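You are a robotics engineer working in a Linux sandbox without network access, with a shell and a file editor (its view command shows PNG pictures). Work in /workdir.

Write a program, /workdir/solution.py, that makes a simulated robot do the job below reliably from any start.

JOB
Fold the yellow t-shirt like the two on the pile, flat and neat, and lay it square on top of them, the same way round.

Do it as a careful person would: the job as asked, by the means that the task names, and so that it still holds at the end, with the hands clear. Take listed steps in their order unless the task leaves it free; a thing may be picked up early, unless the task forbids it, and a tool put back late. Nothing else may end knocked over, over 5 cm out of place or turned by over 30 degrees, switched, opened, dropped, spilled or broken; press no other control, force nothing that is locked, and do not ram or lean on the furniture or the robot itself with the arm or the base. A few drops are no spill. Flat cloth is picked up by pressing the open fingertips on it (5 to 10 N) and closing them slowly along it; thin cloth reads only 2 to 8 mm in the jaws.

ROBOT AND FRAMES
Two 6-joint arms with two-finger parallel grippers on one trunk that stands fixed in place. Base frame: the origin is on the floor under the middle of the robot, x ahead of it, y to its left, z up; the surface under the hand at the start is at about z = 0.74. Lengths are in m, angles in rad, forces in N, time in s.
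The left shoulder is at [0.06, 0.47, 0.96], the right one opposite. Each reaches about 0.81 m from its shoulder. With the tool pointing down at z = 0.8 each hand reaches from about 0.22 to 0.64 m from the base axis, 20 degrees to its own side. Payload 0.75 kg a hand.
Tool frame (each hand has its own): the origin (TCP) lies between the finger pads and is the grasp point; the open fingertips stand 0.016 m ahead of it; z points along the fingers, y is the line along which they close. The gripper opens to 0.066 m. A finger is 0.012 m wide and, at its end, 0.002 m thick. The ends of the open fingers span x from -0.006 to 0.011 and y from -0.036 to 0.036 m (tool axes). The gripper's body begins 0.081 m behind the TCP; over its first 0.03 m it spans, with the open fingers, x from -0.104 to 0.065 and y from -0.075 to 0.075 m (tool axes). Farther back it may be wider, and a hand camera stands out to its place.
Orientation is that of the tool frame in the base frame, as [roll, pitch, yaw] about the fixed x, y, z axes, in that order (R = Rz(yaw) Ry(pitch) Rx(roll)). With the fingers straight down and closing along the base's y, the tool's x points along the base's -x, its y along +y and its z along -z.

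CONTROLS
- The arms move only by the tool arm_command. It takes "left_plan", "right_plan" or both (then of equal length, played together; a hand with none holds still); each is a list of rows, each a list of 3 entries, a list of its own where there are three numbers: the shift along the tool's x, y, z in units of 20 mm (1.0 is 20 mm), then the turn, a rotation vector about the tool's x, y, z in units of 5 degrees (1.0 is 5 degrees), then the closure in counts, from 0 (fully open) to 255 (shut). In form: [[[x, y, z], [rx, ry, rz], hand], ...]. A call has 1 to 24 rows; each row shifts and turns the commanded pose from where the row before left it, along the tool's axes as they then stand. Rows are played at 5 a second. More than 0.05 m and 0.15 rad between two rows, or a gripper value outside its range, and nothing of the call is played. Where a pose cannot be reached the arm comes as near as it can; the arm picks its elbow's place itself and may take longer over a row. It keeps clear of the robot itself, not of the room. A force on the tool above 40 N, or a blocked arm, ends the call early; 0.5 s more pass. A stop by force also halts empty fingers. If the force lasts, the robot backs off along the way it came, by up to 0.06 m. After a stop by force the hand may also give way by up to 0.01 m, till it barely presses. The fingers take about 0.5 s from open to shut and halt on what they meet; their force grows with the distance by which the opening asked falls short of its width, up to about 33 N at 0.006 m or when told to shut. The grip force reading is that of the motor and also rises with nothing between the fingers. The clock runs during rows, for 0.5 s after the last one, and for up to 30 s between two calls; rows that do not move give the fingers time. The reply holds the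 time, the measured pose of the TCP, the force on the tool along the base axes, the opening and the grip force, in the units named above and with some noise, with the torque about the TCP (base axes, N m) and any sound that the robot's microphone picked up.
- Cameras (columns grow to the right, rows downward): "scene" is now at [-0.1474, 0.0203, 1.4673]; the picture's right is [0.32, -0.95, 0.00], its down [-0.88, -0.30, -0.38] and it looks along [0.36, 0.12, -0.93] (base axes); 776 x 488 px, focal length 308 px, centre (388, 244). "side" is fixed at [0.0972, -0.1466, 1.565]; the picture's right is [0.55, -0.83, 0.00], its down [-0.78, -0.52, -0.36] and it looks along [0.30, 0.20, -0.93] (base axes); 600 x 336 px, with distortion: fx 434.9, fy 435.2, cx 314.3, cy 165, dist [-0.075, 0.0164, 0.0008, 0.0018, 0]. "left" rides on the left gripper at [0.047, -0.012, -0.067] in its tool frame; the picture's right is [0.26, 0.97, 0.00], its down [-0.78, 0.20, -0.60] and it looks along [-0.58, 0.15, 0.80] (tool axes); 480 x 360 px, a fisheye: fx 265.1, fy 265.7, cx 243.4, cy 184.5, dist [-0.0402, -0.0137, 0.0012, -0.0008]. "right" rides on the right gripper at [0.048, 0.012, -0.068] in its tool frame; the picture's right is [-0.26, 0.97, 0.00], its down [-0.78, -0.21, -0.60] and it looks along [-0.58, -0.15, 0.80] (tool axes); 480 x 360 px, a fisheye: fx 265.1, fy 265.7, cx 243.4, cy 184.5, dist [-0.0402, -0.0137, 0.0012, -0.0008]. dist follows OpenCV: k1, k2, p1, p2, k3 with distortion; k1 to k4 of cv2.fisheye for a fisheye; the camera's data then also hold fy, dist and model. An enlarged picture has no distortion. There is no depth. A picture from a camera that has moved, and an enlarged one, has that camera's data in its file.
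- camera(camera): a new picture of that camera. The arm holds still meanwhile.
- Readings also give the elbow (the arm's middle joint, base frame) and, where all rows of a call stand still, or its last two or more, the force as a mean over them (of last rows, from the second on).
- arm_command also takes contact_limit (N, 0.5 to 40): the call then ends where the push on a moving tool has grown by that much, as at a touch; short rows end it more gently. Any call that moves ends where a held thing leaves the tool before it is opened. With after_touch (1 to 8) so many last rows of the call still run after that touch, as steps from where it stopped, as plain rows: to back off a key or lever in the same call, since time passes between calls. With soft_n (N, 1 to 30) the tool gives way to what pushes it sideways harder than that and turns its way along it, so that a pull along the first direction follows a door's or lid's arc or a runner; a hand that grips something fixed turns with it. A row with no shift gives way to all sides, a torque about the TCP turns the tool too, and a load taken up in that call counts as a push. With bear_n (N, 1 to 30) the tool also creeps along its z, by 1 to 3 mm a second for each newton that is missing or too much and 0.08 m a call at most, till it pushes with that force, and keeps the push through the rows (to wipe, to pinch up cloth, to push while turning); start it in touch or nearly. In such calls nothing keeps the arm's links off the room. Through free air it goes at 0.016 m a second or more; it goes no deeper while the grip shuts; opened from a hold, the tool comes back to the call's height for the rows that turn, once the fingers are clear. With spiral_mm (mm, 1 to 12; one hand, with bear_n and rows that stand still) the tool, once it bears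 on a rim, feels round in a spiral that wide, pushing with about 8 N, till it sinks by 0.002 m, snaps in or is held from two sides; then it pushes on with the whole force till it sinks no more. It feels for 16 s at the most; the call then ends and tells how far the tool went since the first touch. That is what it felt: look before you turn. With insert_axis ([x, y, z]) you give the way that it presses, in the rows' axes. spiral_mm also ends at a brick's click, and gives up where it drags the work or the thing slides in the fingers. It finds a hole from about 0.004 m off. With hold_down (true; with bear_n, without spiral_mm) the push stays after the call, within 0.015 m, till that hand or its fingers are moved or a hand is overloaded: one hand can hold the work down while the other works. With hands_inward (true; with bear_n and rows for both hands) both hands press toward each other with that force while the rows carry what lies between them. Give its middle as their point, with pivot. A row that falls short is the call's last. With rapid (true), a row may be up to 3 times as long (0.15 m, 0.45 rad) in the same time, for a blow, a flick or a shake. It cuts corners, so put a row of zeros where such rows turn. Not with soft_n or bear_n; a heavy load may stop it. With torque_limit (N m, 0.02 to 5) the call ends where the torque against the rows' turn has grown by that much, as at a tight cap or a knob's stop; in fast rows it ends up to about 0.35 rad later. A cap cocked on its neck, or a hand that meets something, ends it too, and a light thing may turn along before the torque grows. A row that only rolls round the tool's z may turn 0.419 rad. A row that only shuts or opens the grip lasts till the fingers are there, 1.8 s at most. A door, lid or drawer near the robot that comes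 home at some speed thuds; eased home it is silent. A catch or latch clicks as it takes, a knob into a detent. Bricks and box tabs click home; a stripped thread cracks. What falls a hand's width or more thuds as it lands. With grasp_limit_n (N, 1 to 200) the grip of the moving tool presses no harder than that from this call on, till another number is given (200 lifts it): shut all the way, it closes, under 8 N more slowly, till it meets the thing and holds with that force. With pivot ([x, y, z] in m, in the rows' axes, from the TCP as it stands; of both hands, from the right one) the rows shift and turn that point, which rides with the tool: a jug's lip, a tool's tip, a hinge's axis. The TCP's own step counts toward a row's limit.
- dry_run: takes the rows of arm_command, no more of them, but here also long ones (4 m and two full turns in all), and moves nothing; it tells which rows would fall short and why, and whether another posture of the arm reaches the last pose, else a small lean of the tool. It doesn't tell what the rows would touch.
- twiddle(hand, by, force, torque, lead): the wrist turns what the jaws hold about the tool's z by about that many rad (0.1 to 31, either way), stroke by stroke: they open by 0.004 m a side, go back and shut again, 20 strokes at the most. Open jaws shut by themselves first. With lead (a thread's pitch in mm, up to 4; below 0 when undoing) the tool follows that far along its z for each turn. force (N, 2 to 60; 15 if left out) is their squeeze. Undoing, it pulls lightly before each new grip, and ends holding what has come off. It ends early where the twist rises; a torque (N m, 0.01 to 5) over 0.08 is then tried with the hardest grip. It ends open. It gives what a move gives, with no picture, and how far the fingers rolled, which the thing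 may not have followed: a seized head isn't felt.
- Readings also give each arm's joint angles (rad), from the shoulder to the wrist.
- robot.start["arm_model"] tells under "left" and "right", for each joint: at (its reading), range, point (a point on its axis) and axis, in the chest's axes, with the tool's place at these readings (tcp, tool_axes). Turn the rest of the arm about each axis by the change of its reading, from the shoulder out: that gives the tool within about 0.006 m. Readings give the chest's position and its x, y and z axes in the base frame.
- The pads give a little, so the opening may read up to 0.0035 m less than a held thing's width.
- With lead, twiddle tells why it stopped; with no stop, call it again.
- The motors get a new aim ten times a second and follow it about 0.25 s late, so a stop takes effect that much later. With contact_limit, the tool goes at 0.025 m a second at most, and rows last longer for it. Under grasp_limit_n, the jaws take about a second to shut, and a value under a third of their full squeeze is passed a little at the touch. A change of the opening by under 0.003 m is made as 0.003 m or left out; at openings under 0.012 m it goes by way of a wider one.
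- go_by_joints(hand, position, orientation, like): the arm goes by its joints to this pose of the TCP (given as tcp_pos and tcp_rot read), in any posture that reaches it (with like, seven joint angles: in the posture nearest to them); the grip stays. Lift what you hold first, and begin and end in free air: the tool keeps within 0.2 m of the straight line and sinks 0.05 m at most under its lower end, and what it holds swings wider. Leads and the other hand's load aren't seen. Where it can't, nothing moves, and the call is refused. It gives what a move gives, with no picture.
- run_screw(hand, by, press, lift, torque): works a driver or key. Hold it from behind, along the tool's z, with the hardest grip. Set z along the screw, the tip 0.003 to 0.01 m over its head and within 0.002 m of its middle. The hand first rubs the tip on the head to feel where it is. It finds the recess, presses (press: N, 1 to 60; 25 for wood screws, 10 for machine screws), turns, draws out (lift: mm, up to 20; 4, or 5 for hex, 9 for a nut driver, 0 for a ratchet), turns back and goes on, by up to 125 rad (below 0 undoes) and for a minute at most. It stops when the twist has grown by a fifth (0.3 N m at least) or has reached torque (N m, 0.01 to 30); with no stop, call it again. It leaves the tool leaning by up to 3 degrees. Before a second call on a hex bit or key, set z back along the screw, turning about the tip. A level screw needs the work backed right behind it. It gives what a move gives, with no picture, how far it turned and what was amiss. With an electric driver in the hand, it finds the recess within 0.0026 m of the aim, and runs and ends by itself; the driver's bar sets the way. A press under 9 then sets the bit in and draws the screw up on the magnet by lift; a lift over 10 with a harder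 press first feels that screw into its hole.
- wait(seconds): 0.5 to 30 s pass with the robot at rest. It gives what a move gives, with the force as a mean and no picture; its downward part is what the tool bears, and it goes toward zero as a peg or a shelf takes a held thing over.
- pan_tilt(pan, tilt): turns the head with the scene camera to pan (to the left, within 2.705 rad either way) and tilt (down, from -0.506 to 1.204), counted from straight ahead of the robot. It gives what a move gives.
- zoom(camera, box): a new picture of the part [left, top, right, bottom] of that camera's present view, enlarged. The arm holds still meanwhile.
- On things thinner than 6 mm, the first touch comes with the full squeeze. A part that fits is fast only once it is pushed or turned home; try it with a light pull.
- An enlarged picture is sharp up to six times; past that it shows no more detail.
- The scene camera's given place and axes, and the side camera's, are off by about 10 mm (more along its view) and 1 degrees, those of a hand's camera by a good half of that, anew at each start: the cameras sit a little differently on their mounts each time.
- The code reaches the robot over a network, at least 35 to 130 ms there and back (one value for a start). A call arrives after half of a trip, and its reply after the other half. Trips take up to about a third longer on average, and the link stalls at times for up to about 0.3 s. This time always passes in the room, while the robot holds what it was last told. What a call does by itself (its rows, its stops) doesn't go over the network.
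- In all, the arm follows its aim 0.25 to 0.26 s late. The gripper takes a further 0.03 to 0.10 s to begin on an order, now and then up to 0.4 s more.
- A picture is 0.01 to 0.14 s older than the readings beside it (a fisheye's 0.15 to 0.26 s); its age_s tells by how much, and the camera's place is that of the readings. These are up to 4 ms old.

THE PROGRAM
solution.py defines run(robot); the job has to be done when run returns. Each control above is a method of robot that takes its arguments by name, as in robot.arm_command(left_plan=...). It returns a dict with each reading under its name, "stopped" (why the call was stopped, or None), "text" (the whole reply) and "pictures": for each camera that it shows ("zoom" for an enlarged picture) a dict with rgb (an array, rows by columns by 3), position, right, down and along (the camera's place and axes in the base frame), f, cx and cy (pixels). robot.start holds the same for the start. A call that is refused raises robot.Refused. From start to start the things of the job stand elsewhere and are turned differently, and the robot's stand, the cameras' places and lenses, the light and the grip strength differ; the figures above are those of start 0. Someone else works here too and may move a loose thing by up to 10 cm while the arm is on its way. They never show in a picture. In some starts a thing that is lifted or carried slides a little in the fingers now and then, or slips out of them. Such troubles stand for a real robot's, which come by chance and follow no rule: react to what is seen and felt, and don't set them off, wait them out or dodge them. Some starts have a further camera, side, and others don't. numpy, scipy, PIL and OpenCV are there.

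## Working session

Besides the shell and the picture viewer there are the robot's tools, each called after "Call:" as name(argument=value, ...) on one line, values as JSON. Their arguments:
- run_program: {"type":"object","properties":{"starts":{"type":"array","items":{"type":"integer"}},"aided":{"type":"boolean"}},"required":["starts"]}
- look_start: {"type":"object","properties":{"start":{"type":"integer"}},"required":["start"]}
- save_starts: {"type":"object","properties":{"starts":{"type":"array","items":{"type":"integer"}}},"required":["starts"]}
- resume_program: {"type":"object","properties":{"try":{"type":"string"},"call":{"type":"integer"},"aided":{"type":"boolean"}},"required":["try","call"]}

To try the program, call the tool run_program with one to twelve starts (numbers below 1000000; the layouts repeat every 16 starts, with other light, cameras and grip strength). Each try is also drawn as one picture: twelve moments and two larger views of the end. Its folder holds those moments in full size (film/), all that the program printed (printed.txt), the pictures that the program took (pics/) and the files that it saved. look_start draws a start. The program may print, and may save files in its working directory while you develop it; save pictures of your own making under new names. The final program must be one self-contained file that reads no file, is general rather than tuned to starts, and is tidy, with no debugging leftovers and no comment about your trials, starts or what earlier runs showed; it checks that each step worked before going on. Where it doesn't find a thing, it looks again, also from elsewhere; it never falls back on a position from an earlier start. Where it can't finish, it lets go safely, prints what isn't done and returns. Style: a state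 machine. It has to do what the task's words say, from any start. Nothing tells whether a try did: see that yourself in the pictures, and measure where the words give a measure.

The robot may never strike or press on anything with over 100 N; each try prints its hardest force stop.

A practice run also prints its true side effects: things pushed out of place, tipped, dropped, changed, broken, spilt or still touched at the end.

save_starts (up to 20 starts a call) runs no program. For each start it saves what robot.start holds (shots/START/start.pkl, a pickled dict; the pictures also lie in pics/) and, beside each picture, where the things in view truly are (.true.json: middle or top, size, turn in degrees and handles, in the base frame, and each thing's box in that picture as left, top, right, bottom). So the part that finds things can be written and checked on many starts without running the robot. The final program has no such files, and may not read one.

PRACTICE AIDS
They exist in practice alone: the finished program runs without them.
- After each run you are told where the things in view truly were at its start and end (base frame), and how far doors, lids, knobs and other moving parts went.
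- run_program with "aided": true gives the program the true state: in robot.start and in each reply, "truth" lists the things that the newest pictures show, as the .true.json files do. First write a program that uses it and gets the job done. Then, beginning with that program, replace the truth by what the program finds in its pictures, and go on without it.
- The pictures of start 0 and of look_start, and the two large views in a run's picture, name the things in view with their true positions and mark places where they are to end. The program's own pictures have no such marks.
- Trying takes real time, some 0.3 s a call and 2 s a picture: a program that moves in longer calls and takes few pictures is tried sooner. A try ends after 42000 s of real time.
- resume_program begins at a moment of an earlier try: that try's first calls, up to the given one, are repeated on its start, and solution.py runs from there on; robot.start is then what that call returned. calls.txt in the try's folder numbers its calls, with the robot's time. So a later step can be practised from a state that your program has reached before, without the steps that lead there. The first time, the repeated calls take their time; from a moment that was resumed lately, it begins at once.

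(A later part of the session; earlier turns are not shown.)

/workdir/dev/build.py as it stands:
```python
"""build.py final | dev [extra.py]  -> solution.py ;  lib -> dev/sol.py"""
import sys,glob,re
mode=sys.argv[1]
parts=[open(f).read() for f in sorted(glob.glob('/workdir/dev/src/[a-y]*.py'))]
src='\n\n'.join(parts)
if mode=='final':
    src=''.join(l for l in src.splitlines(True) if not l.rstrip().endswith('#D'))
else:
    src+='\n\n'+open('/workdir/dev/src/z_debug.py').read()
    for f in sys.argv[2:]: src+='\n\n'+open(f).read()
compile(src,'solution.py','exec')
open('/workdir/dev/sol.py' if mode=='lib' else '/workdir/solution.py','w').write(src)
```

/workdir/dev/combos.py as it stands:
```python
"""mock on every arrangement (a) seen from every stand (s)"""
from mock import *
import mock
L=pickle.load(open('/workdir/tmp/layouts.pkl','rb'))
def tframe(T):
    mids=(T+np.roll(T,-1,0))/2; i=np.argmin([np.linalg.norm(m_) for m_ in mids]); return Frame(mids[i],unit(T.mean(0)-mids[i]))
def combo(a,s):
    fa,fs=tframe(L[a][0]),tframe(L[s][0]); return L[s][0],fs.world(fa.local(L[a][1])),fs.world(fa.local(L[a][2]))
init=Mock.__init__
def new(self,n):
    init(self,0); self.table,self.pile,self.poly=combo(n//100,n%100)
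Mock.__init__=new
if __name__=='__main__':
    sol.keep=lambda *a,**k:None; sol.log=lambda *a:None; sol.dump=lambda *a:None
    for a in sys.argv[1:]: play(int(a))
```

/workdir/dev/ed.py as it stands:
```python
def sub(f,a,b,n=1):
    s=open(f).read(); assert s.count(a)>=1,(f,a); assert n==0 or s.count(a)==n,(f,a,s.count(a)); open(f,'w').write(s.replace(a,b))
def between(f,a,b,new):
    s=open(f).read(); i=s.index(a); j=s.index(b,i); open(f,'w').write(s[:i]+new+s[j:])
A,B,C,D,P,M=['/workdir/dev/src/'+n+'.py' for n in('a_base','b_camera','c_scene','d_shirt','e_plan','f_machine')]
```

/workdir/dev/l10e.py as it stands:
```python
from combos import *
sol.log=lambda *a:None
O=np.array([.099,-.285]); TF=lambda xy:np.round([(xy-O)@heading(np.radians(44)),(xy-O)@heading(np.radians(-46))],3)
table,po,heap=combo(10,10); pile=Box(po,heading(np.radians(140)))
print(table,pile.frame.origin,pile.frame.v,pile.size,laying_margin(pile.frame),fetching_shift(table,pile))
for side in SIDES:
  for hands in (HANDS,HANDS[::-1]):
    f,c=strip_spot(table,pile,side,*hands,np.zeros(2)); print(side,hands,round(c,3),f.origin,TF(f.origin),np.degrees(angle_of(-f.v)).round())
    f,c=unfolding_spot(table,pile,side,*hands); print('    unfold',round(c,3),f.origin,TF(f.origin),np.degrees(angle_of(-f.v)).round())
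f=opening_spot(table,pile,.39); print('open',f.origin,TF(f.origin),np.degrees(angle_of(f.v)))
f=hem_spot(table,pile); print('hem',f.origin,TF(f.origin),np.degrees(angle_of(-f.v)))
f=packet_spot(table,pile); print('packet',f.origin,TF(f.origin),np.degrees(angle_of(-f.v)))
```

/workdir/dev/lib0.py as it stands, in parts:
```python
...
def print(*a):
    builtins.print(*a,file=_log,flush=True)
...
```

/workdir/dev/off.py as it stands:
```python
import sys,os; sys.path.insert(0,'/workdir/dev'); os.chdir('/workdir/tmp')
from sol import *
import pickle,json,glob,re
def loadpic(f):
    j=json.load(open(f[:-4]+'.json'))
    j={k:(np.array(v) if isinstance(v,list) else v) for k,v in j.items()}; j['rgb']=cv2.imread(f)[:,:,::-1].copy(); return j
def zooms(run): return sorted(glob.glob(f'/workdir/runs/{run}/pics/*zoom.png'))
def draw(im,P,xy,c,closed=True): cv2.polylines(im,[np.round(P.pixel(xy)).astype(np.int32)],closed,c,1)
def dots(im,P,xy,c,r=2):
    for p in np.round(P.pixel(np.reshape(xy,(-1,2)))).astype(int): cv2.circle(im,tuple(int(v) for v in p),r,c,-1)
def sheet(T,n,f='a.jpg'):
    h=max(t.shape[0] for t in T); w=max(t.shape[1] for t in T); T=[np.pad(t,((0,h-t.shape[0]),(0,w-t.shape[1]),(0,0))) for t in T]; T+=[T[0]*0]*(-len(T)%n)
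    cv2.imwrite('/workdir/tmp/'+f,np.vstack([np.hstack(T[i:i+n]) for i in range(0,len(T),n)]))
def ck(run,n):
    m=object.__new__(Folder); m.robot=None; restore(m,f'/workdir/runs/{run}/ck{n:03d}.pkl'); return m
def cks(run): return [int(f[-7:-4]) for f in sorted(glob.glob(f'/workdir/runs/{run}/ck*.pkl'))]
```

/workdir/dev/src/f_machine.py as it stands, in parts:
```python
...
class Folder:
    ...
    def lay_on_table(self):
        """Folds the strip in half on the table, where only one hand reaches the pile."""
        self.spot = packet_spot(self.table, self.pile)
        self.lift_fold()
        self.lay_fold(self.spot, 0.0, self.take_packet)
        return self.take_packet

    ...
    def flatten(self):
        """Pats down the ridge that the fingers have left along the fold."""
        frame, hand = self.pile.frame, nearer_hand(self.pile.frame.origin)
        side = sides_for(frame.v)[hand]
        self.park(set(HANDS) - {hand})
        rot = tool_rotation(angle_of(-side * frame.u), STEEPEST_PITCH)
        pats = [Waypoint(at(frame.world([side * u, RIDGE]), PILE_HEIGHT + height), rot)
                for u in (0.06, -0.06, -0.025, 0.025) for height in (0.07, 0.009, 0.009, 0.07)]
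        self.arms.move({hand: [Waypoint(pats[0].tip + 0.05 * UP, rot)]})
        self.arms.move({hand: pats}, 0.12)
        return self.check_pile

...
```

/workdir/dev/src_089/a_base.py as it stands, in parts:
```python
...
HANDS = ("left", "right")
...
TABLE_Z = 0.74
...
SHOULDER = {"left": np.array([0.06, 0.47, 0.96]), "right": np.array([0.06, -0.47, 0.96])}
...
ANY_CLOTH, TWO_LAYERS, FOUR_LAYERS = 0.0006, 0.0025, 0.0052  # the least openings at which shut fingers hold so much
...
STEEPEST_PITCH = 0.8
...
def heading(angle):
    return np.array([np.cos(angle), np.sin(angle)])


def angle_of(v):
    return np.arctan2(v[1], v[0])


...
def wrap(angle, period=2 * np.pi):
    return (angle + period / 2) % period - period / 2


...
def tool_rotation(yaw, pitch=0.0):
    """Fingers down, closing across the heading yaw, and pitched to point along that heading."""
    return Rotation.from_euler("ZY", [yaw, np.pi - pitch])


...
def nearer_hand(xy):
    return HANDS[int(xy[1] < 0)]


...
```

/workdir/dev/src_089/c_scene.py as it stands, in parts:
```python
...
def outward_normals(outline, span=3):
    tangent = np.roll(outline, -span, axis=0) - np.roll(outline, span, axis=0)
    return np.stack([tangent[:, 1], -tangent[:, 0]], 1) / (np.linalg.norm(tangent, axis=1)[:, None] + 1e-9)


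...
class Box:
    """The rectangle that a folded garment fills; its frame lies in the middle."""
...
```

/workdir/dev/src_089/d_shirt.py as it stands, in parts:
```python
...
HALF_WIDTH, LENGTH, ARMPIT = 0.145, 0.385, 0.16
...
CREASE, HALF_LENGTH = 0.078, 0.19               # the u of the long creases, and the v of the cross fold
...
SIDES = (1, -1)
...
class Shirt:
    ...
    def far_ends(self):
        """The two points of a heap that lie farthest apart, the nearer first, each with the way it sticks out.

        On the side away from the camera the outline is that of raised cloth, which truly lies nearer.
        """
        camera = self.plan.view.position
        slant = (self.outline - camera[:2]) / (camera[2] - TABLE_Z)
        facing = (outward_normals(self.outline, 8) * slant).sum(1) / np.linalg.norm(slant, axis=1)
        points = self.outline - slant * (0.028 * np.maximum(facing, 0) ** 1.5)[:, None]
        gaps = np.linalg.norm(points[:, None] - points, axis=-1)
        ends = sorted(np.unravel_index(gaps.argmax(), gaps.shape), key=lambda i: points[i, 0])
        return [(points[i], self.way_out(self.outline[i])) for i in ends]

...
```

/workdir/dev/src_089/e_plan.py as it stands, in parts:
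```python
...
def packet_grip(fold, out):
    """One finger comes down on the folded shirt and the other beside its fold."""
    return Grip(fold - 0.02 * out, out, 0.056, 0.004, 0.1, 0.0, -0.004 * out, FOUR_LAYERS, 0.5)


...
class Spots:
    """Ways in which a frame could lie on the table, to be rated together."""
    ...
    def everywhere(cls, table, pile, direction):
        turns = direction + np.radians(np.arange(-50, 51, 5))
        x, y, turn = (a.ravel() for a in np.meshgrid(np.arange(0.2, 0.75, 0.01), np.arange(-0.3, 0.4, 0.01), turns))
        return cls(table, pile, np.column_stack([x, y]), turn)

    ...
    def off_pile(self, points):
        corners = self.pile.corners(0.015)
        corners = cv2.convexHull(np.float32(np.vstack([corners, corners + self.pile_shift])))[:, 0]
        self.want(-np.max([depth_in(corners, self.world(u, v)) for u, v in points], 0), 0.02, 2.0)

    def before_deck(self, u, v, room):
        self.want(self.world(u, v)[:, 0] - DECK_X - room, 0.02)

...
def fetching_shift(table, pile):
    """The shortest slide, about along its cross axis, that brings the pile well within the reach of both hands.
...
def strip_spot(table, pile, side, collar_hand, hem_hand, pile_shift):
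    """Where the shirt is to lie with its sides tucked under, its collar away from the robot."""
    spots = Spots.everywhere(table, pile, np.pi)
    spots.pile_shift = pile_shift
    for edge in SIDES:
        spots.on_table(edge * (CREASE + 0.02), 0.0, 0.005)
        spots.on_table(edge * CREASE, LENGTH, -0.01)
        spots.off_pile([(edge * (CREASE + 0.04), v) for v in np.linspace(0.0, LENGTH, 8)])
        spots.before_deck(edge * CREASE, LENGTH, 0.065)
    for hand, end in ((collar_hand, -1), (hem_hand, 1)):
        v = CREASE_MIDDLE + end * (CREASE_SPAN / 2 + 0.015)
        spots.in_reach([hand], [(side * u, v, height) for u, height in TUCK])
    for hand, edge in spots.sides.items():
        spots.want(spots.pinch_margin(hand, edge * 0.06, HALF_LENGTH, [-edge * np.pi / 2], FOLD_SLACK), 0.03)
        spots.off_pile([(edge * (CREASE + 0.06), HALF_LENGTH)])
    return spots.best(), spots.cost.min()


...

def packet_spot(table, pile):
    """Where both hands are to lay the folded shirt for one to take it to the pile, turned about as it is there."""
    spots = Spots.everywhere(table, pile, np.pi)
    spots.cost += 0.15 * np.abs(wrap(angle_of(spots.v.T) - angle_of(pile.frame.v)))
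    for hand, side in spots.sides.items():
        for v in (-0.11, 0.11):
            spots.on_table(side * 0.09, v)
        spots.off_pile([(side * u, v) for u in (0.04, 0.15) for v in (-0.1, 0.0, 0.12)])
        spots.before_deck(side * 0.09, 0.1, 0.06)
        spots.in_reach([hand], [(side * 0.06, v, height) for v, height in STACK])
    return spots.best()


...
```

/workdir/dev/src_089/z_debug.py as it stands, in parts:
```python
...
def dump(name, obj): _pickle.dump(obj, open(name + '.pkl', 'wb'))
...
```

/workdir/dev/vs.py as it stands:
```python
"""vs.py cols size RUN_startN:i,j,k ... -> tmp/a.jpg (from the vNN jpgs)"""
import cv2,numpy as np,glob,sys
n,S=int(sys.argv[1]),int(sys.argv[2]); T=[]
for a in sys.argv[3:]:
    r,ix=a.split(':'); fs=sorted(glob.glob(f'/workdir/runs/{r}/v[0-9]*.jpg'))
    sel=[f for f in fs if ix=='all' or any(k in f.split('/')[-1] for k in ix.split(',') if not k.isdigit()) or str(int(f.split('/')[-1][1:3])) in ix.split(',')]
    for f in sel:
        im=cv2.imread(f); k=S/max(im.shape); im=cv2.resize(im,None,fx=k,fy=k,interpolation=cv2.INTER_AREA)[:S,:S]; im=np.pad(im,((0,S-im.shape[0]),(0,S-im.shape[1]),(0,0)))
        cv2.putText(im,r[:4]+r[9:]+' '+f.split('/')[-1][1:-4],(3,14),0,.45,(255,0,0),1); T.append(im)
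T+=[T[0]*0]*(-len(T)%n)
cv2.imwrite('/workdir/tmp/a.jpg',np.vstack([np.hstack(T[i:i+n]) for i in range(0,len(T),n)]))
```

```bash
cd /workdir; ls runs | tail -8; ls runs/089_start10 | head -60; grep -v "^  \. " runs/089_start10/log.txt | cut -c1-330
```

```text
089_start316
089_start317
089_start319
089_start320
089_start42
089_start58
089_start74
089_start90
calls.txt
ck000.pkl
ck010.pkl
ck014.pkl
ck018.pkl
ck022.pkl
ck028.pkl
ck036.pkl
ck038.pkl
ck042.pkl
ck054.pkl
ck061.pkl
ck063.pkl
ck067.pkl
ck085.pkl
ck092.pkl
ck120.pkl
ck129.pkl
ck132.pkl
ck136.pkl
ck139.pkl
film
film.png
log.txt
mont0.jpg
pics
printed.txt
solution.py
v00_assess.jpg
v01_assess.jpg
v02_hang.jpg
v03_assess.jpg
v04_check_strip.jpg
v05_packet.jpg
v06_over.jpg
v07_laid.jpg
v08_take_packet.jpg
v09_packet.jpg
v10_over.jpg
v11_laid.jpg
v12_check_pile.jpg
STATE survey call=0 t=0.0 real=0
   pile ends [31.63  32.193 34.647 34.083] [0.704 0.773 1.806 0.717]
   camera 4 [ 0.019 -0.025 -0.014  0.007  0.008 -0.004 -0.013  0.005  0.012 -0.002] cost 58.2 worst 12.6 mm
   camera 6 [ 0.022 -0.028 -0.016  0.003  0.009  0.008 -0.014  0.003  0.013 -0.   ] cost 67.2 worst 15.2 mm
   camera 5 [ 0.003 -0.007 -0.002  0.014  0.007 -0.032 -0.006  0.001  0.006 -0.001] cost 5.6 worst 1.9 mm
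STATE assess call=10 t=10.4 real=11
   piles [('folded b', [0.356, -0.332, 0.77], -130.0), ('folded r', [0.365, -0.331, 0.75], -133.0)]
   truth look [[0.456, -0.032, 0.742], [0.426, -0.118, 0.755], [0.444, -0.191, 0.751], [0.589, -0.039, 0.741]] [0.513, -0.22, 0.755] open 0.24 top 0.8 corners [[0.4, -0.044], [0.433, -0.195], [0.536, -0.21], [0.598, -0.029]]
   pile ends [30.816 33.635 34.379 31.56 ] [0.736 0.804 1.763 0.698]
   pile ends [27.516 32.402 35.154 30.268] [0.766 0.772 1.798 0.664]
   hem 0.47 area 0.029 print False frame [0.284 0.129] [ 0.609 -0.793]
STATE choose_opening call=14 t=14.0 real=17
   upper 0.35
STATE open_heap call=14 t=14.0 real=17
   FAILED the shirt lies out of reach 
STATE slide_shirt call=14 t=14.0 real=17
   slide [-0.05  0.  ]
   depth right 0.0110
STATE assess call=18 t=23.4 real=199
   piles [('folded b', [0.356, -0.332, 0.77], -130.0), ('folded r', [0.365, -0.331, 0.75], -133.0)]
   truth look [[0.413, -0.033, 0.742], [0.382, -0.12, 0.753], [0.403, -0.194, 0.745], [0.547, -0.04, 0.741]] [0.47, -0.224, 0.758] open 0.25 top 0.794 corners [[0.354, -0.046], [0.392, -0.195], [0.493, -0.214], [0.556, -0.03]]
   pile ends [30.891 33.681 34.419 31.63 ] [0.726 0.773 1.787 0.714]
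   pile ends [27.499 32.419 35.189 30.268] [0.762 0.755 1.787 0.696]
   hem 0.43 area 0.029 print False frame [0.189 0.048] [ 0.807 -0.591]
STATE choose_opening call=22 t=26.3 real=219
   upper 0.31
STATE open_heap call=22 t=26.3 real=220
   pinch left meet [ 0.519 -0.024] place [ 0.514 -0.026] cost 1.18 fingers [ 0.194 -0.614 -0.765] y [ 0.953  0.301 -0.   ] right meet [ 0.399 -0.177] place [ 0.403 -0.182] cost 0.19 fingers [ 0.225  0.192 -0.955] y [-0.65  0.76  0.  ]
   roll left 0.4 T[0.15, 0.29, -0.18] right -0.1 T[-0.25, 0.22, 0.09]
   depth left 0.0110
   depth right 0.0110
STATE spread call=28 t=36.9 real=339
   spot [ 0.62 -0.02] [0.819 0.574]
   span 0.3874064494167929 0.39
STATE lay_open call=36 t=45.1 real=505
STATE assess call=38 t=52.3 real=629
   piles [('folded b', [0.356, -0.332, 0.77], -130.0), ('folded r', [0.365, -0.331, 0.75], -133.0)]
   truth look [[0.404, 0.034, 0.717], [0.551, -0.193, 0.754], [0.706, -0.205, 0.748], [0.516, 0.128, 0.708]] [0.68, 0.02, 0.742] open 0.6 top 0.768 corners [[0.402, 0.032], [0.545, -0.194], [0.712, -0.209], [0.542, 0.149]]
   pile ends [30.873 34.002 33.974 30.846] [0.723 0.796 1.775 0.706]
   pile ends [27.928 32.526 34.982 30.384] [0.76  0.749 1.808 0.683]
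   hem 0.91 area 0.072 print True frame [0.791 0.133] [-0.848 -0.53 ]
   collar 0.0097 at [0.03  0.139] [-0.848 -0.53 ]
STATE hang_by_crease call=42 t=56.3 real=646
   option -1 left 1.51 0.15 [0.61 0.03] [-0.643 -0.766]
   pinch left meet [0.615 0.079] place [0.612 0.074] cost 1.23 fingers [ 0.51  -0.241 -0.825] y [0.428 0.904 0.   ] right meet [0.443 0.008] place [0.446 0.003] cost 0.28 fingers [ 0.479  0.299 -0.825] y [-0.53   0.848  0.   ]
   roll left 0.5 T[0.02, 0.31, 0.08] right 0.4 T[-0.35, 0.08, -0.19]
   depth left 0.0110
   depth right 0.0110
   RETRY ['left']
   roll left -1.2 T[0.05, 0.32, 0.02]
   depth left 0.0110
STATE stretch_crease call=54 t=74.8 real=846
   span 0.3232985526882396 asked 0.339
STATE tuck_sides call=61 t=82.8 real=952
STATE check_strip call=63 t=89.3 real=1051
   piles [('folded b', [0.367, -0.379, 0.77], -132.0), ('folded r', [0.367, -0.335, 0.75], -130.0)]
   truth look [[0.363, -0.246, 0.766], [0.421, -0.271, 0.76], [0.532, -0.007, 0.745], [0.586, -0.065, 0.747]] [0.601, 0.035, 0.742] open 0.5 top 0.781 corners [[0.567, 0.072], [0.316, -0.214], [0.456, -0.298], [0.657, -0.005]]
   pile ends [26.81  30.206 33.323 29.928] [0.751 0.842 1.654 0.752]
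   pile ends [27.806 33.632 36.131 30.306] [0.736 0.773 1.794 0.696]
   strip [0.171 0.37 ] [0.609 0.052] [-0.616 -0.788] ends 0.014 0.369
   edge [86. 86. 81. 83. 81. 79. 76. 74. 70. 68.]
   edge [87. 86. 82. 83. 83. 84. 84. 85. 85. 86.]
   strip collar 0.00736592668968047 [-0.004  0.003] print [-0.007  0.104]
   bumps 0.010 off middle 0.001
   taper 0.026
STATE take_strip call=67 t=92.7 real=1061
   pinch left meet [ 0.444 -0.06 ] place [ 0.441 -0.065] cost 0.40 fingers [ 0.508 -0.397 -0.765] y [0.616 0.788 0.   ] right meet [ 0.538 -0.133] place [ 0.534 -0.138] cost 0.58 fingers [ 0.083 -0.055 -0.995] y [0.555 0.832 0.   ]
   roll left 0.2 T[0.11, 0.19, 0.17] right -0.5 T[-0.21, 0.39, -0.05]
   depth left 0.0110
   depth right 0.0110
   RETRY ['left', 'right']
   roll left -3.3 T[0.12, 0.2, 0.19] right -3.8 T[-0.15, 0.38, -0.07]
   depth left 0.0110
   depth right 0.0110
   RETRY ['left']
   roll left 3.3 T[0.23, 0.11, 0.13]
   depth left 0.0110
STATE lay_on_table call=85 t=120.7 real=1392
   TEXT ['time_s: 129.2', 'right hand out of reach, approached as far as the arm can: row 9 (row 9: joint 6 at its end (1 is at the shoulder); short by 0.01 m and 0.017 rad)']
STATE take_packet call=92 t=131.1 real=1522
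   by joints left [ 0.002 -0.    -0.001] None [-0.456, -0.677, 0.0, 2.3, 0.279, 1.408, -1.189]
   piles [('folded b', [0.367, -0.379, 0.77], -132.0), ('folded r', [0.367, -0.335, 0.75], -130.0)]
   truth look [[0.572, -0.115, 0.745], [0.542, -0.149, 0.746], [0.5, -0.119, 0.756], [0.549, -0.129, 0.765]] [0.564, -0.167, 0.745] open 0.25 top 0.793 corners [[0.462, 0.004], [0.394, -0.131], [0.525, -0.219], [0.607, -0.085]]
   pile ends [26.549 29.6   32.882 29.832] [0.776 0.827 1.687 0.711]
   pile ends [27.554 32.58  34.988 29.962] [0.752 0.78  1.79  0.678]
   packet [0.156 0.17 ] [ 0.484 -0.088] [-0.804  0.595] spot [ 0.49 -0.07] [-0.766  0.643]
   pinch right meet [ 0.432 -0.05 ] place [ 0.428 -0.048] cost 0.03 fingers [ 0.285  0.385 -0.878] y [-0.804  0.595  0.   ]
   roll right 1.0 T[-0.52, -0.04, -0.06]
   depth right 0.0064
   RETRY ['right']
   roll right -2.4 T[-0.42, 0.01, -0.22]
   depth right 0.0089
   RETRY ['right']
   roll right 4.5 T[-0.47, 0.01, 0.08]
   depth right 0.0060
   RETRY ['right']
   roll right -5.4 T[-0.43, 0.0, -0.23]
   depth right 0.0060
STATE lay_on_pile call=120 t=184.6 real=2025
   pile ends [26.781 30.475 33.996 30.302] [0.759 0.843 1.655 0.743]
   pile ends [26.877 32.586 35.758 30.05 ] [0.735 0.783 1.789 0.693]
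   pile again [ 0. -0.]
STATE flatten call=129 t=193.8 real=2127
   TEXT ['time_s: 197.3', "right hand out of reach, approached as far as the arm can: row 2 (row 2: the arm would meet the robot's body; short by 0.009 m and 0.0 rad)"]
   FAILED a hand fell short of its way 
STATE recover call=132 t=197.3 real=2130
STATE release call=132 t=197.3 real=2130
   by joints left [-0.     0.    -0.001] None [-0.463, -0.681, 0.0, 2.302, 0.281, 1.415, -1.196]
   by joints right [-0.003  0.002 -0.006] None [-0.499, -0.731, 0.0, 2.342, 0.283, 1.438, -1.222]
STATE check_pile call=136 t=202.5 real=2134
   piles [('folded b', [0.367, -0.379, 0.77], -132.0), ('folded r', [0.367, -0.335, 0.75], -130.0)]
   truth look [[0.405, -0.387, 0.782], [0.367, -0.419, 0.789], [0.38, -0.399, 0.802], [0.428, -0.439, 0.782]] [0.37, -0.473, 0.801] open 0.25 top 0.836 corners [[0.344, -0.283], [0.242, -0.376], [0.356, -0.491], [0.472, -0.382]]
   TRUE on pile: corners [[-56.0, 81.0], [81.0, 95.0], [91.0, -67.0], [-68.0, -80.0]] centre [12. 13.] neck [ 68. -65.] own [[-19.0, -34.0], [30.0, -27.0], [6.0, -23.0], [4.0, -85.0]] top 0.836 pile [0.367, -0.379, 0.77] -132.0
   result size [-0.009 -0.001] low [0.017 0.015] high [0.009 0.014] turn 3.0 out 0.006
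   packet edges L [68. 65. 67. 68. 62. 59. 58. 54.] R [87. 93. 93. 92. 90. 85. 83. 85.] ends [[-72, -73, -86], [48, 105, 102]] print [21. -3.]
STATE finish call=139 t=203.4 real=2136
```

```bash
cd /workdir/dev; cat farends2.py; grep -v "^  \. " ../runs/087*/log.txt | cut -c1-260 | tail -40; grep "^  \. " ../runs/087*/log.txt | tail -22 | cut -c1-160; sed -n '/STATE take_packet/,/STATE flatten/p' ../runs/089_start10/log.txt | grep "^  \. " | cut -c1-120
```

```text
from off import *
D=pickle.load(open('farends.pkl','rb'))
def margin(o,cam,ends,k,p):
    slant=(o-cam[:2])/(cam[2]-TABLE_Z); facing=(outward_normals(o,8)*slant).sum(1)/np.linalg.norm(slant,axis=1)
    P=o-slant*(k*np.maximum(facing,0)**p)[:,None]; G=np.linalg.norm(P[:,None]-P,axis=-1)
    a,b=[np.linalg.norm(o-e,axis=1)<.04 for e in ends]; ok=a[:,None]&b|b[:,None]&a
    return 1000*(G[ok].max()-G[~ok].max()) if ok.any() else np.nan
for k,p in ((.028,1.5),(.02,1.5),(.012,1.5),(0,1),(.028,3),(.02,3),(.02,1)):
    out={}
    for lay,run,o,cam,ends,c in D: out.setdefault(lay,[]).append(margin(o,cam,ends,k,p))
    print(k,p,' '.join(f'{l}:{np.nanmin(v):.0f}/{np.nanmedian(v):.0f}' for l,v in sorted(out.items())))
VARIANT 0
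   by joints right [ 0.002  0.    -0.001] None [-0.482, -0.705, 0.0, 2.314, 0.283, 1.424, -1.208]
packet [0.175 0.191] [0.465 0.121] [-0.998  0.061]
   pinch right meet [0.388 0.126] place [0.384 0.126] cost 0.21 fingers [ 0.039  0.643 -0.765] y [-0.998  0.061  0.   ]
   roll right -0.4 T[-0.23, -0.11, 0.13]
   depth right 0.0073
   result size [0.005 0.006] low [ 0.006 -0.008] high [ 0.011 -0.002] turn -2.0 out 0.004
   packet edges L [79. 80. 79. 77. 75. 76. 77. 79.] R [100.  96.  88.  84.  84.  83.  83.  83.] ends [[-98, -100, -104], [83, 94, 84]] print [ 13. -28.]
  . t=82.2 real=298 n=6 l:[0.444 0.183 1.   ] lag[ -4  -6 -10] F[ 0 -2 -5] o=7.3 r:[0.434 0.072 0.992] lag[ -7   5 -18] F[ 0  3 -6] o=6.3
  . t=84.0 real=312 n=6 l:[0.581 0.176 0.931] lag[-4 -6  3] F[1 0 3] o=7.3 r:[0.572 0.067 0.927] lag[-7  7 -1] F[-19 -12  -1] o=6.3
  . t=87.2 real=341 n=12 l:[0.407 0.186 0.77 ] lag[-1 -5  2] F[ 3 -1  0] o=7.3 r:[0.396 0.073 0.761] lag[-5  3 -7] F[ 9 12 -8] o=6.3
  . t=89.0 real=352 n=6 l:[0.41  0.235 0.843] lag[ 0 -1 -5] F[ 8 -3 -6] o=30.2 r:[0.399 0.026 0.837] lag[  0   1 -11] F[ 7  7 -6] o=30.2
  . t=90.0 real=352 n=2 r:[0.395 0.023 0.894] lag[ -4  -2 -16] F[ 1  1 -7] o=30.2
  . t=94.6 real=354 n=9 l:[0.241 0.498 1.008] lag[ 1 -2 -2] F[ 1  1 -4] o=33.4 r:[ 0.24  -0.501  1.008] lag[ 0 -1 -2] F[ 3 -3  2] o=33.2
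  . t=98.9 real=358 n=17 r:[0.379 0.116 0.773] lag[ -5  -9 -12] F[ -9 -13   4] o=56.3
  . t=100.2 real=366 n=3 r:[0.387 0.128 0.745] lag[-1 -4 -2] F[ -8 -13  10] o=56.1
  . t=101.0 real=373 n=1 r:[0.388 0.131 0.744] lag[ 1 -2  2] F[-6 -9 12] o=56.1
  . t=101.8 real=379 n=1 r:[0.389 0.132 0.744] lag[ 1 -1  6] F[ -7 -12  14] o=55.9
  . t=104.2 real=400 n=9 r:[0.392 0.125 0.745] lag[  0  -7 -25] F[11 14 -8] o=6.3
  . t=106.4 real=415 n=7 r:[0.544 0.115 0.973] lag[ -1  -1 -37] F[21 19 -1] o=5.9
  . t=108.3 real=428 n=6 r:[ 0.544 -0.125  0.951] lag[ -3  -4 -17] F[11  4  3] o=5.9
  . t=111.3 real=452 n=11 r:[ 0.37  -0.146  0.798] lag[ -1  -4 -10] F[11  4 -6] o=5.9
  . t=113.2 real=467 n=6 r:[ 0.336 -0.151  0.872] lag[ -4  -6 -16] F[-1  0 -7] o=39.9
  . t=115.8 real=469 n=10 l:[0.241 0.5   1.011] lag[1 0 1] F[1 0 0] o=33.4 r:[ 0.238 -0.5    1.004] lag[-2  0 -6] F[-1  1 -6] o=31.7
  . t=117.1 real=470 n=2 l:[0.241 0.5   1.011] lag[1 0 1] F[ 1  0 -1] o=33.4
  . t=119.3 real=471 n=8 r:[ 0.369 -0.203  0.893] lag[-3 -1 -7] F[-8 -2  0] o=31.7
  . t=124.7 real=492 n=24 r:[ 0.361 -0.121  0.838] lag[ -2  -3 -12] F[ 8  7 -6] o=31.7
  . t=128.7 real=513 n=17 r:[ 0.363 -0.17   0.837] lag[ -6  -3 -13] F[ 1  0 -7] o=31.7
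  . t=131.3 real=515 n=10 l:[0.241 0.5   1.011] lag[1 0 1] F[1 0 0] o=33.4 r:[ 0.236 -0.497  1.002] lag[-4  3 -8] F[ 1  1 -5] o=31.7
  . t=131.8 real=1525 n=1 l:[0.533 0.036 0.889] lag[ 10  17 -21] F[20 -9 -6] o=29.8
  . t=139.3 real=1530 n=21 l:[0.24  0.501 1.009] lag[ 0  1 -1] F[4 3 2] o=32.6 r:[ 0.222 -0.494  0.998] lag[-18   6 -12]
  . t=144.0 real=1538 n=12 r:[ 0.424 -0.057  0.778] lag[ -4 -10  -7] F[-6 -7  3] o=56.3
  . t=145.3 real=1553 n=3 r:[ 0.432 -0.049  0.748] lag[ 1 -8  1] F[-7 -8 12] o=56.1
  . t=146.0 real=1564 n=1 r:[ 0.434 -0.045  0.748] lag[ 3 -5  6] F[-7 -8 15] o=55.9
  . t=154.6 real=1663 n=9 r:[ 0.43  -0.049  0.752] lag[ -4  -6 -18] F[ 6  8 -6] o=4.3
  . t=157.0 real=1690 n=9 r:[ 0.428 -0.042  0.747] lag[-3 -1 -9] F[ 6  7 -2] o=56.3
  . t=157.8 real=1701 n=1 r:[ 0.429 -0.044  0.746] lag[ -3  -3 -10] F[ 7  8 -2] o=56.3
  . t=159.0 real=1718 n=3 r:[ 0.43  -0.044  0.746] lag[-5  0 -1] F[0 1 6] o=56.3
  . t=159.8 real=1728 n=1 r:[ 0.431 -0.042  0.745] lag[-3  1  3] F[-3 -3 11] o=56.3
  . t=160.5 real=1735 n=1 r:[ 0.432 -0.041  0.745] lag[-3  2  7] F[-4 -4 14] o=56.3
  . t=168.5 real=1827 n=9 r:[ 0.433 -0.053  0.752] lag[ -4  -8 -18] F[ 8  9 -8] o=3.6
  . t=171.1 real=1861 n=9 r:[ 0.43  -0.046  0.744] lag[ -5  -3 -12] F[-1  0 -1] o=56.6
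  . t=171.8 real=1872 n=1 r:[ 0.428 -0.045  0.746] lag[ -6  -2 -10] F[-3 -1  2] o=56.4
  . t=173.0 real=1887 n=3 r:[ 0.431 -0.045  0.746] lag[-6  0 -1] F[-6 -4  9] o=56.4
  . t=173.8 real=1897 n=1 r:[ 0.434 -0.044  0.746] lag[-4  2  4] F[-7 -7 14] o=56.3
  . t=176.2 real=1927 n=9 r:[ 0.436 -0.053  0.751] lag[ -5  -5 -19] F[ 8  9 -8] o=4.4
  . t=178.5 real=1955 n=9 r:[ 0.432 -0.047  0.746] lag[ -5  -2 -10] F[ 8  7 -2] o=56.3
  . t=179.6 real=1967 n=2 r:[ 0.435 -0.051  0.746] lag[ -3  -6 -10] F[6 6 0] o=56.3
  . t=180.8 real=1978 n=3 r:[ 0.435 -0.051  0.744] lag[-6 -3 -3] F[-5 -6  8] o=56.3
  . t=181.5 real=1987 n=1 r:[ 0.437 -0.048  0.743] lag[-3 -1  1] F[-7 -7 12] o=56.4
  . t=182.3 real=1995 n=1 r:[ 0.439 -0.046  0.743] lag[-2  1  5] F[-6 -7 14] o=56.3
  . t=184.6 real=2025 n=9 r:[ 0.441 -0.057  0.751] lag[ -3  -7 -19] F[ 7 10 -7] o=4.8
  . t=186.4 real=2045 n=6 r:[ 0.445 -0.073  0.987] lag[ -3 -11 -23] F[ 0  1 -6] o=4.6
  . t=189.1 real=2071 n=9 r:[ 0.416 -0.442  0.96 ] lag[-17  -3  -8] F[1 1 4] o=4.6
  . t=191.9 real=2107 n=11 r:[ 0.291 -0.317  0.802] lag[-14  -1  -6] F[-5 -4 -1] o=4.6
  . t=193.8 real=2127 n=6 r:[ 0.27  -0.297  0.879] lag[-14  -2  -9] F[-1  0 -6] o=40.6
```

```bash
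cd /workdir; python3 dev/vs.py 4 390 089_start10:all; ls tmp/a.jpg
```

```text
tmp/a.jpg
```

View /workdir/tmp/a.jpg

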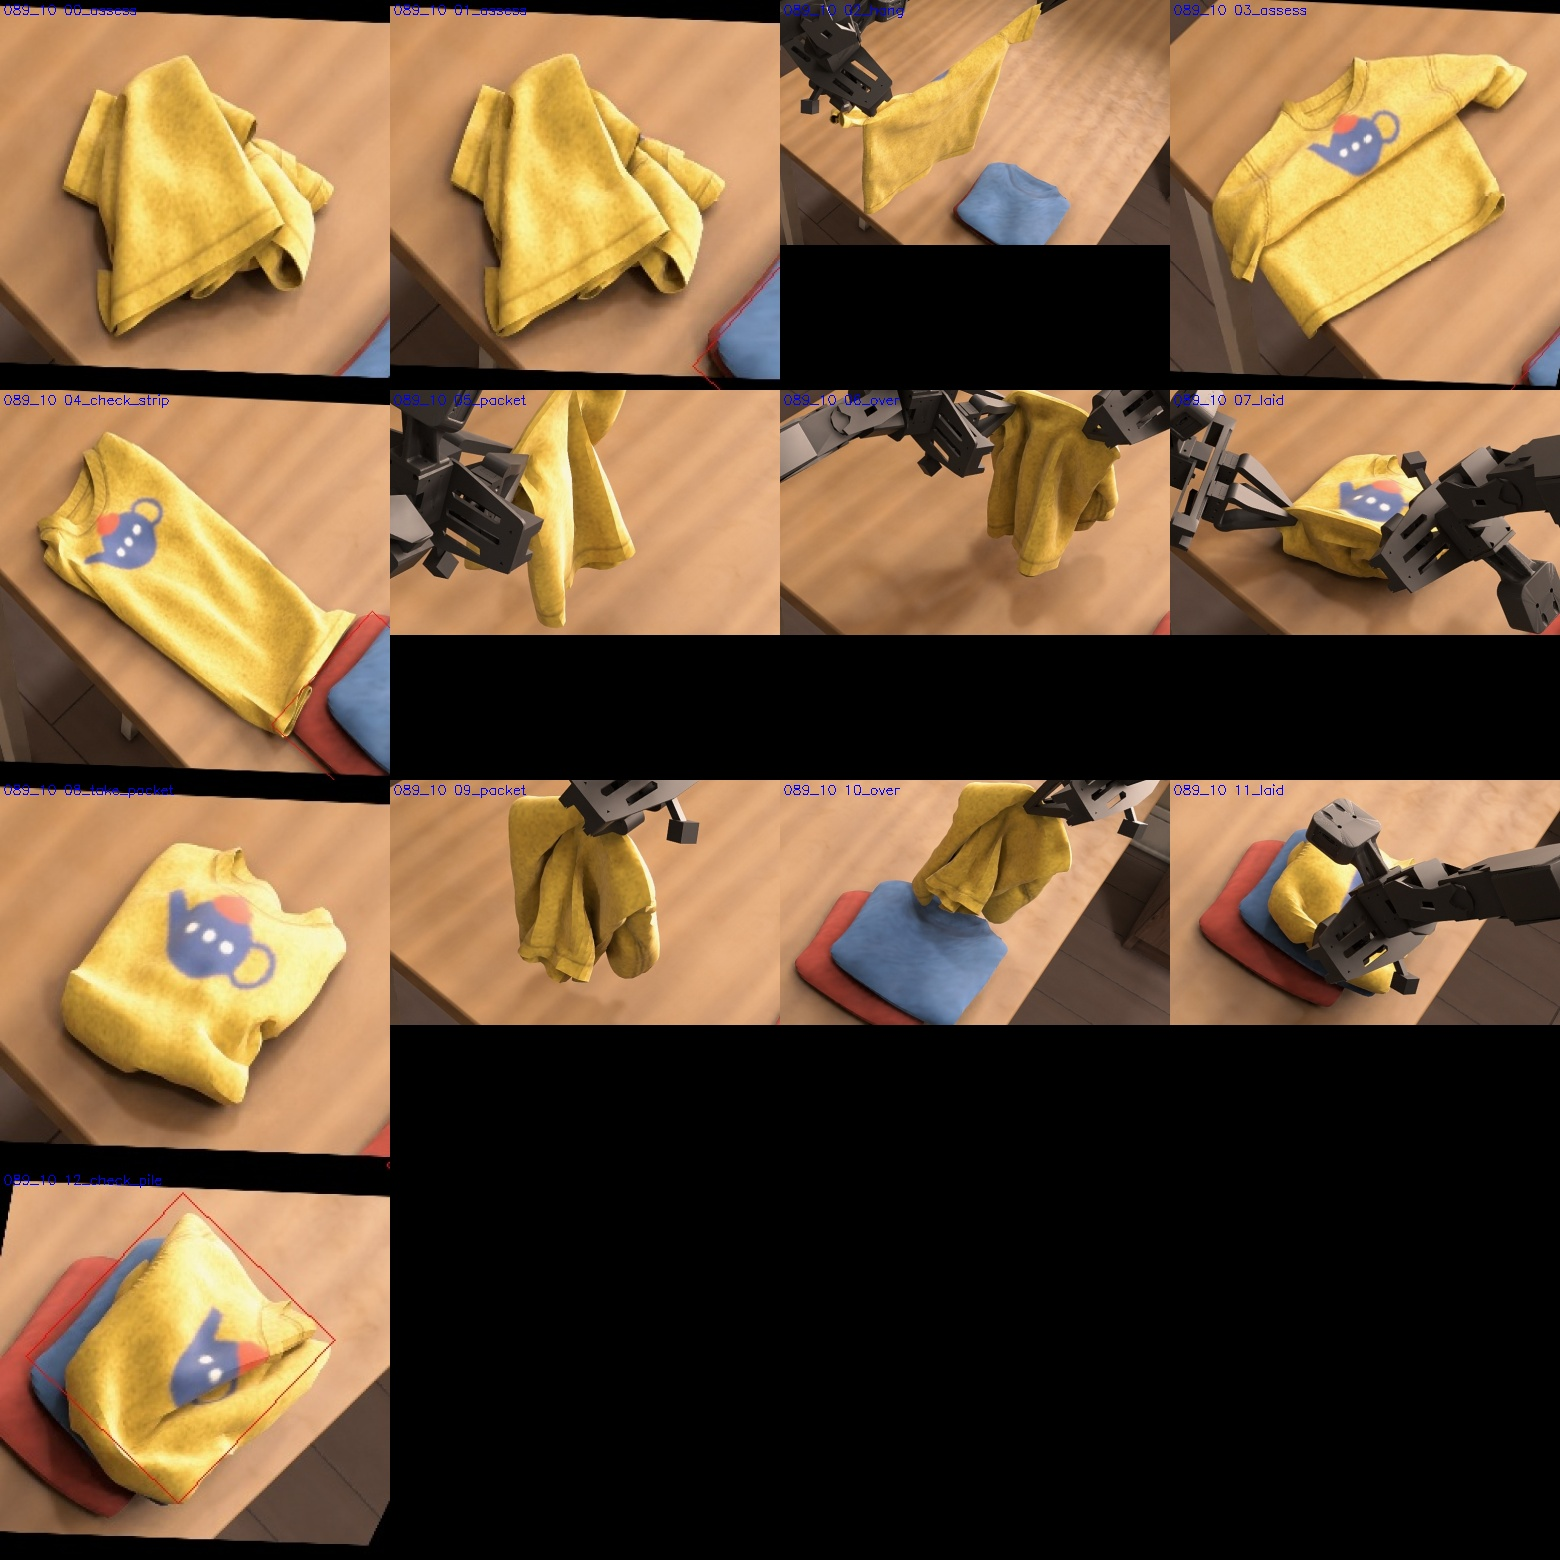

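```bash
cd /workdir/dev; cat > x_spots.py <<'EOF'
from combos import *
import sys,pickle
sol.log=lambda *a:None
out={}
for n in range(16):
    table,po,heap=combo(n,n); pile=Box(po,heading(np.radians(140 if n==10 else 180))); sh=fetching_shift(table,pile)
    for side in SIDES:
        for hands in (HANDS,HANDS[::-1]):
            f,c=strip_spot(table,pile,side,*hands,sh); out[n,side,hands[0]]=(round(c,3),*np.round(f.origin,2),round(np.degrees(angle_of(-f.v))))
if len(sys.argv)>1: pickle.dump(out,open('/workdir/tmp/spots0.pkl','wb'))
else:
    old=pickle.load(open('/workdir/tmp/spots0.pkl','rb'))
    for k in out:
        if out[k]!=old[k]: print(k,[float(x) for x in old[k]],'->',[float(x) for x in out[k]])
EOF
python3 build.py lib x_par.py; python3 x_spots.py save
cat > e7.py <<'EOF'
from ed import *
sub(P, """        spots.before_deck(edge * CREASE, LENGTH, 0.065)
    for hand, end in""", """        spots.before_deck(edge * CREASE, LENGTH, 0.065)
    spots.off_pile([(u, LENGTH) for u in (-0.05, 0.0, 0.05)] + [(side * u, LENGTH + 0.04) for u in (0.03, 0.08)])
    for hand, end in""")
EOF
PYTHONPATH=. python3 e7.py; python3 build.py lib x_par.py; python3 x_spots.py
cat > farends3.py <<'EOF'
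from off import *
D=pickle.load(open('farends.pkl','rb'))
def ends(o,cam,p):
    slant=(o-cam[:2])/(cam[2]-TABLE_Z); facing=(outward_normals(o,8)*slant).sum(1)/np.linalg.norm(slant,axis=1)
    f=lambda p:o-slant*(.028*np.maximum(facing,0)**p)[:,None]; P=f(p); G=np.linalg.norm(P[:,None]-P,axis=-1)
    i=sorted(np.unravel_index(G.argmax(),G.shape),key=lambda i:P[i,0]); return f(1.5)[i]
out={}
for lay,run,o,cam,e,c in D: out.setdefault(lay,[]).append(1000*np.linalg.norm(ends(o,cam,3)-ends(o,cam,1.5),axis=1))
for l,v in sorted(out.items()): print(l,np.round(v).astype(int).tolist())
EOF
python3 farends3.py; python3 farends2.py
```

```text
(8, 1, 'right') [0.068, 0.66, -0.14, 0.0] -> [0.071, 0.64, -0.18, -10.0]
(8, -1, 'right') [0.068, 0.66, -0.14, 0.0] -> [0.071, 0.64, -0.18, -10.0]
(10, 1, 'left') [0.207, 0.63, 0.09, 40.0] -> [0.562, 0.65, 0.11, 40.0]
(10, 1, 'right') [0.323, 0.74, -0.04, 10.0] -> [0.33, 0.71, -0.13, -5.0]
0 [[0, 0], [0, 1], [0, 1], [0, 0], [0, 0], [0, 1], [0, 0]]
1 [[0, 0], [0, 0], [0, 0], [0, 1], [1, 1], [0, 1], [0, 0]]
2 [[0, 0], [0, 0], [0, 0], [0, 1], [0, 1], [0, 1], [0, 0]]
3 [[0, 0], [0, 0], [0, 1], [0, 1], [0, 0]]
4 [[0, 0], [0, 0], [0, 0], [0, 1], [0, 0]]
5 [[0, 1], [0, 1], [0, 1], [0, 1], [0, 0], [0, 1]]
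6 [[0, 0], [0, 0], [0, 1], [0, 0], [0, 1]]
7 [[0, 1], [0, 1], [0, 2], [0, 1], [0, 1], [0, 1], [0, 0], [0, 1]]
8 [[0, 1], [0, 0], [2, 1], [0, 0], [0, 0]]
9 [[0, 1], [3, 1], [3, 0], [0, 0], [0, 0]]
10 [[0, 3], [3, 2], [75, 56], [75, 55], [0, 3], [73, 52]]
11 [[0, 0], [0, 0], [0, 0], [0, 0]]
12 [[0, 0], [0, 1], [0, 0], [0, 0], [0, 1]]
13 [[1, 1], [0, 0], [0, 0], [0, 0], [0, 1]]
14 [[1, 2], [1, 0], [0, 0], [0, 0], [0, 1], [0, 2]]
15 [[1, 0], [0, 0], [0, 0], [0, 0], [0, 0]]
0.028 1.5 0:9/11 1:13/14 2:7/8 3:8/9 4:9/10 5:6/8 6:9/10 7:7/8 8:7/9 9:8/9 10:-1/-0 11:6/7 12:10/11 13:10/11 14:7/8 15:6/7
0.02 1.5 0:8/10 1:11/13 2:7/8 3:7/9 4:9/9 5:6/7 6:8/10 7:6/7 8:7/8 9:7/8 10:0/1 11:7/7 12:10/11 13:10/11 14:7/8 15:6/7
0.012 1.5 0:8/10 1:10/12 2:7/8 3:7/9 4:8/9 5:5/7 6:8/9 7:6/7 8:7/8 9:7/8 10:-1/0 11:7/8 12:9/10 13:10/11 14:7/7 15:7/8
0 1 0:7/9 1:7/9 2:4/5 3:7/8 4:8/9 5:5/6 6:7/9 7:5/6 8:6/7 9:6/7 10:-7/-6 11:4/6 12:7/8 13:9/10 14:6/6 15:2/3
0.028 3 0:8/10 1:11/13 2:7/7 3:7/9 4:8/9 5:6/7 6:8/9 7:6/7 8:7/8 9:7/8 10:2/2 11:7/8 12:10/11 13:10/10 14:6/7 15:7/8
0.02 3 0:8/10 1:10/13 2:7/8 3:7/8 4:8/9 5:6/7 6:8/9 7:6/7 8:6/8 9:7/8 10:2/3 11:7/8 12:9/10 13:10/10 14:6/7 15:7/8
0.02 1 0:8/10 1:11/13 2:7/8 3:8/9 4:9/10 5:6/7 6:9/10 7:6/7 8:8/9 9:8/9 10:-0/1 11:7/7 12:10/11 13:10/11 14:7/8 15:6/7
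```

```bash
cd /workdir/dev; diff src_089/e_plan.py src/e_plan.py; diff src_089/d_shirt.py src/d_shirt.py; cat combos.py | head -30; python3 l10e.py
```

```text
207a208
>     spots.off_pile([(u, LENGTH) for u in (-0.05, 0.0, 0.05)] + [(side * u, LENGTH + 0.04) for u in (0.03, 0.08)])
"""mock on every arrangement (a) seen from every stand (s)"""
from mock import *
import mock
L=pickle.load(open('/workdir/tmp/layouts.pkl','rb'))
def tframe(T):
    mids=(T+np.roll(T,-1,0))/2; i=np.argmin([np.linalg.norm(m_) for m_ in mids]); return Frame(mids[i],unit(T.mean(0)-mids[i]))
def combo(a,s):
    fa,fs=tframe(L[a][0]),tframe(L[s][0]); return L[s][0],fs.world(fa.local(L[a][1])),fs.world(fa.local(L[a][2]))
init=Mock.__init__
def new(self,n):
    init(self,0); self.table,self.pile,self.poly=combo(n//100,n%100)
Mock.__init__=new
if __name__=='__main__':
    sol.keep=lambda *a,**k:None; sol.log=lambda *a:None; sol.dump=lambda *a:None
    for a in sys.argv[1:]: play(int(a))
[[ 1.599 -0.722]
 [ 0.674  0.27 ]
 [ 0.099 -0.285]
 [ 1.087 -1.272]] [ 0.356 -0.332] [-0.766  0.643] [0.165 0.179] -0.12409536933220056 [0. 0.]
1 ('left', 'right') 0.562 [0.65 0.11] [0.671 0.099] 40.0
    unfold 0.202 [0.67 0.07] [0.657 0.141] 45.0
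1 ('right', 'left') 0.33 [ 0.71 -0.13] [0.547 0.313] -5.0
    unfold 0.094 [ 0.66 -0.29] [0.4   0.393] -40.0
-1 ('left', 'right') 0.163 [0.66 0.07] [0.65  0.134] 35.0
    unfold 1.263 [0.62 0.12] [0.656 0.071] 45.0
-1 ('right', 'left') 0.363 [ 0.71 -0.13] [0.547 0.313] -5.0
    unfold 0.031 [ 0.73 -0.23] [0.492 0.399] -30.0
open [ 0.62 -0.03] [0.552 0.178] 35.0
hem [ 0.74 -0.03] [0.638 0.262] 29.999999999999986
packet [ 0.49 -0.09] [0.417 0.131] -29.999999999999996
```

```bash
cd /workdir/dev; cat > e7.py <<'EOF'
from ed import *
sub(P, "    spots.off_pile([(u, LENGTH) for u in (-0.05, 0.0, 0.05)] + [(side * u, LENGTH + 0.04) for u in (0.03, 0.08)])\n",
       "    spots.off_pile([(u, LENGTH) for u in (-0.05, 0.0, 0.05)] + [(side * 0.06, LENGTH + 0.02)])\n")
sub(D, "np.maximum(facing, 0) ** 1.5)", "np.maximum(facing, 0) ** 3)")
between(P, "def packet_spot(", "    for hand, side in spots.sides.items():\n        for v in (-0.11", '''def packet_spot(table, pile, strip):
    """Where both hands are to lay the folded shirt for one to take it to the pile, turned about as the strip is."""
    spots = Spots.everywhere(table, pile, np.pi)
    spots.cost += 0.1 * np.abs(wrap(angle_of(spots.v.T) - angle_of(strip.v)))
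''')
sub(M, "packet_spot(self.table, self.pile)", "packet_spot(self.table, self.pile, self.frame)")
sub(P, "0.056, 0.004, 0.1, 0.0, -0.004 * out, FOUR_LAYERS, 0.5)", "0.056, 0.004, 0.1, 0.0, -0.004 * out, TWO_LAYERS, 0.5)")
sub(M, "        rot = tool_rotation(angle_of(-side * frame.u), STEEPEST_PITCH)\n",
 "        room = np.linalg.norm(frame.origin - SHOULDER[hand][:2])\n        rot = tool_rotation(angle_of(-side * frame.u), np.interp(room, (0.33, 0.38), (0.35, STEEPEST_PITCH)))\n")
EOF
PYTHONPATH=. python3 e7.py; sed -i 's/packet_spot(table,pile)/packet_spot(table,pile,Frame([0,0],heading(np.radians(215))))/' l10e.py; python3 build.py lib x_par.py; (python3 x_spots.py & python3 l10e.py | tail -11 & python3 mock.py 10 & python3 mock.py 7 & wait); python3 - <<'EOF'
from combos import *
print([ (n, round(float(np.linalg.norm(combo(n,n)[1].mean(0)-SHOULDER[nearer_hand(combo(n,n)[1].mean(0))][:2])),2)) for n in range(16)])
EOF
```

```text
1 ('left', 'right') 0.297 [0.64 0.09] [0.65  0.106] 40.0
    unfold 0.202 [0.67 0.07] [0.657 0.141] 45.0
1 ('right', 'left') 0.323 [ 0.74 -0.04] [0.631 0.269] 10.0
    unfold 0.094 [ 0.66 -0.29] [0.4   0.393] -40.0
-1 ('left', 'right') 0.163 [0.66 0.07] [0.65  0.134] 35.0
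    unfold 1.263 [0.62 0.12] [0.656 0.071] 45.0
-1 ('right', 'left') 0.363 [ 0.71 -0.13] [0.547 0.313] -5.0
    unfold 0.031 [ 0.73 -0.23] [0.492 0.399] -30.0
open [ 0.62 -0.03] [0.552 0.178] 35.0
hem [ 0.74 -0.03] [0.638 0.262] 29.999999999999986
packet [ 0.54 -0.13] [0.425 0.195] 35.00000000000001
  shift [-0.039  0.227]
The shirt lies folded on the pile.
7 t=153 reach 0.0001 gap -0.001 lay_op assess hang_b stretc tuck_s check_ fetch_ check_ take_s lay_on flatte check_ finish return finish {('gap', 'take_strip'): np.float64(0.001), ('pile', 'return_pile', 'right'): np.float64(0.012)} [0.65 0.06] [-1.  0.]
open_heap failed: the shirt lies out of reach
  slide [-0.043  0.025]
The shirt lies folded on the pile.
10 t=159 reach 0.0002 gap -0.010 assess choose open_h spread lay_op assess hang_b stretc tuck_s check_ take_s lay_on take_p lay_on flatte check_ finish {('pile', 'open_heap', 'right'): np.float64(0.001), ('gap', 'take_strip'): np.float64(0.01)} [0.66 0.07] [-0.82 -0.57]
(8, 1, 'right') [0.068, 0.66, -0.14, 0.0] -> [0.071, 0.64, -0.18, -10.0]
(8, -1, 'right') [0.068, 0.66, -0.14, 0.0] -> [0.071, 0.64, -0.18, -10.0]
(10, 1, 'left') [0.207, 0.63, 0.09, 40.0] -> [0.297, 0.64, 0.09, 40.0]
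[(0, 0.37), (1, 0.47), (2, 0.56), (3, 0.33), (4, 0.41), (5, 0.39), (6, 0.45), (7, 0.36), (8, 0.48), (9, 0.36), (10, 0.33), (11, 0.34), (12, 0.43), (13, 0.35), (14, 0.45), (15, 0.51)]
```

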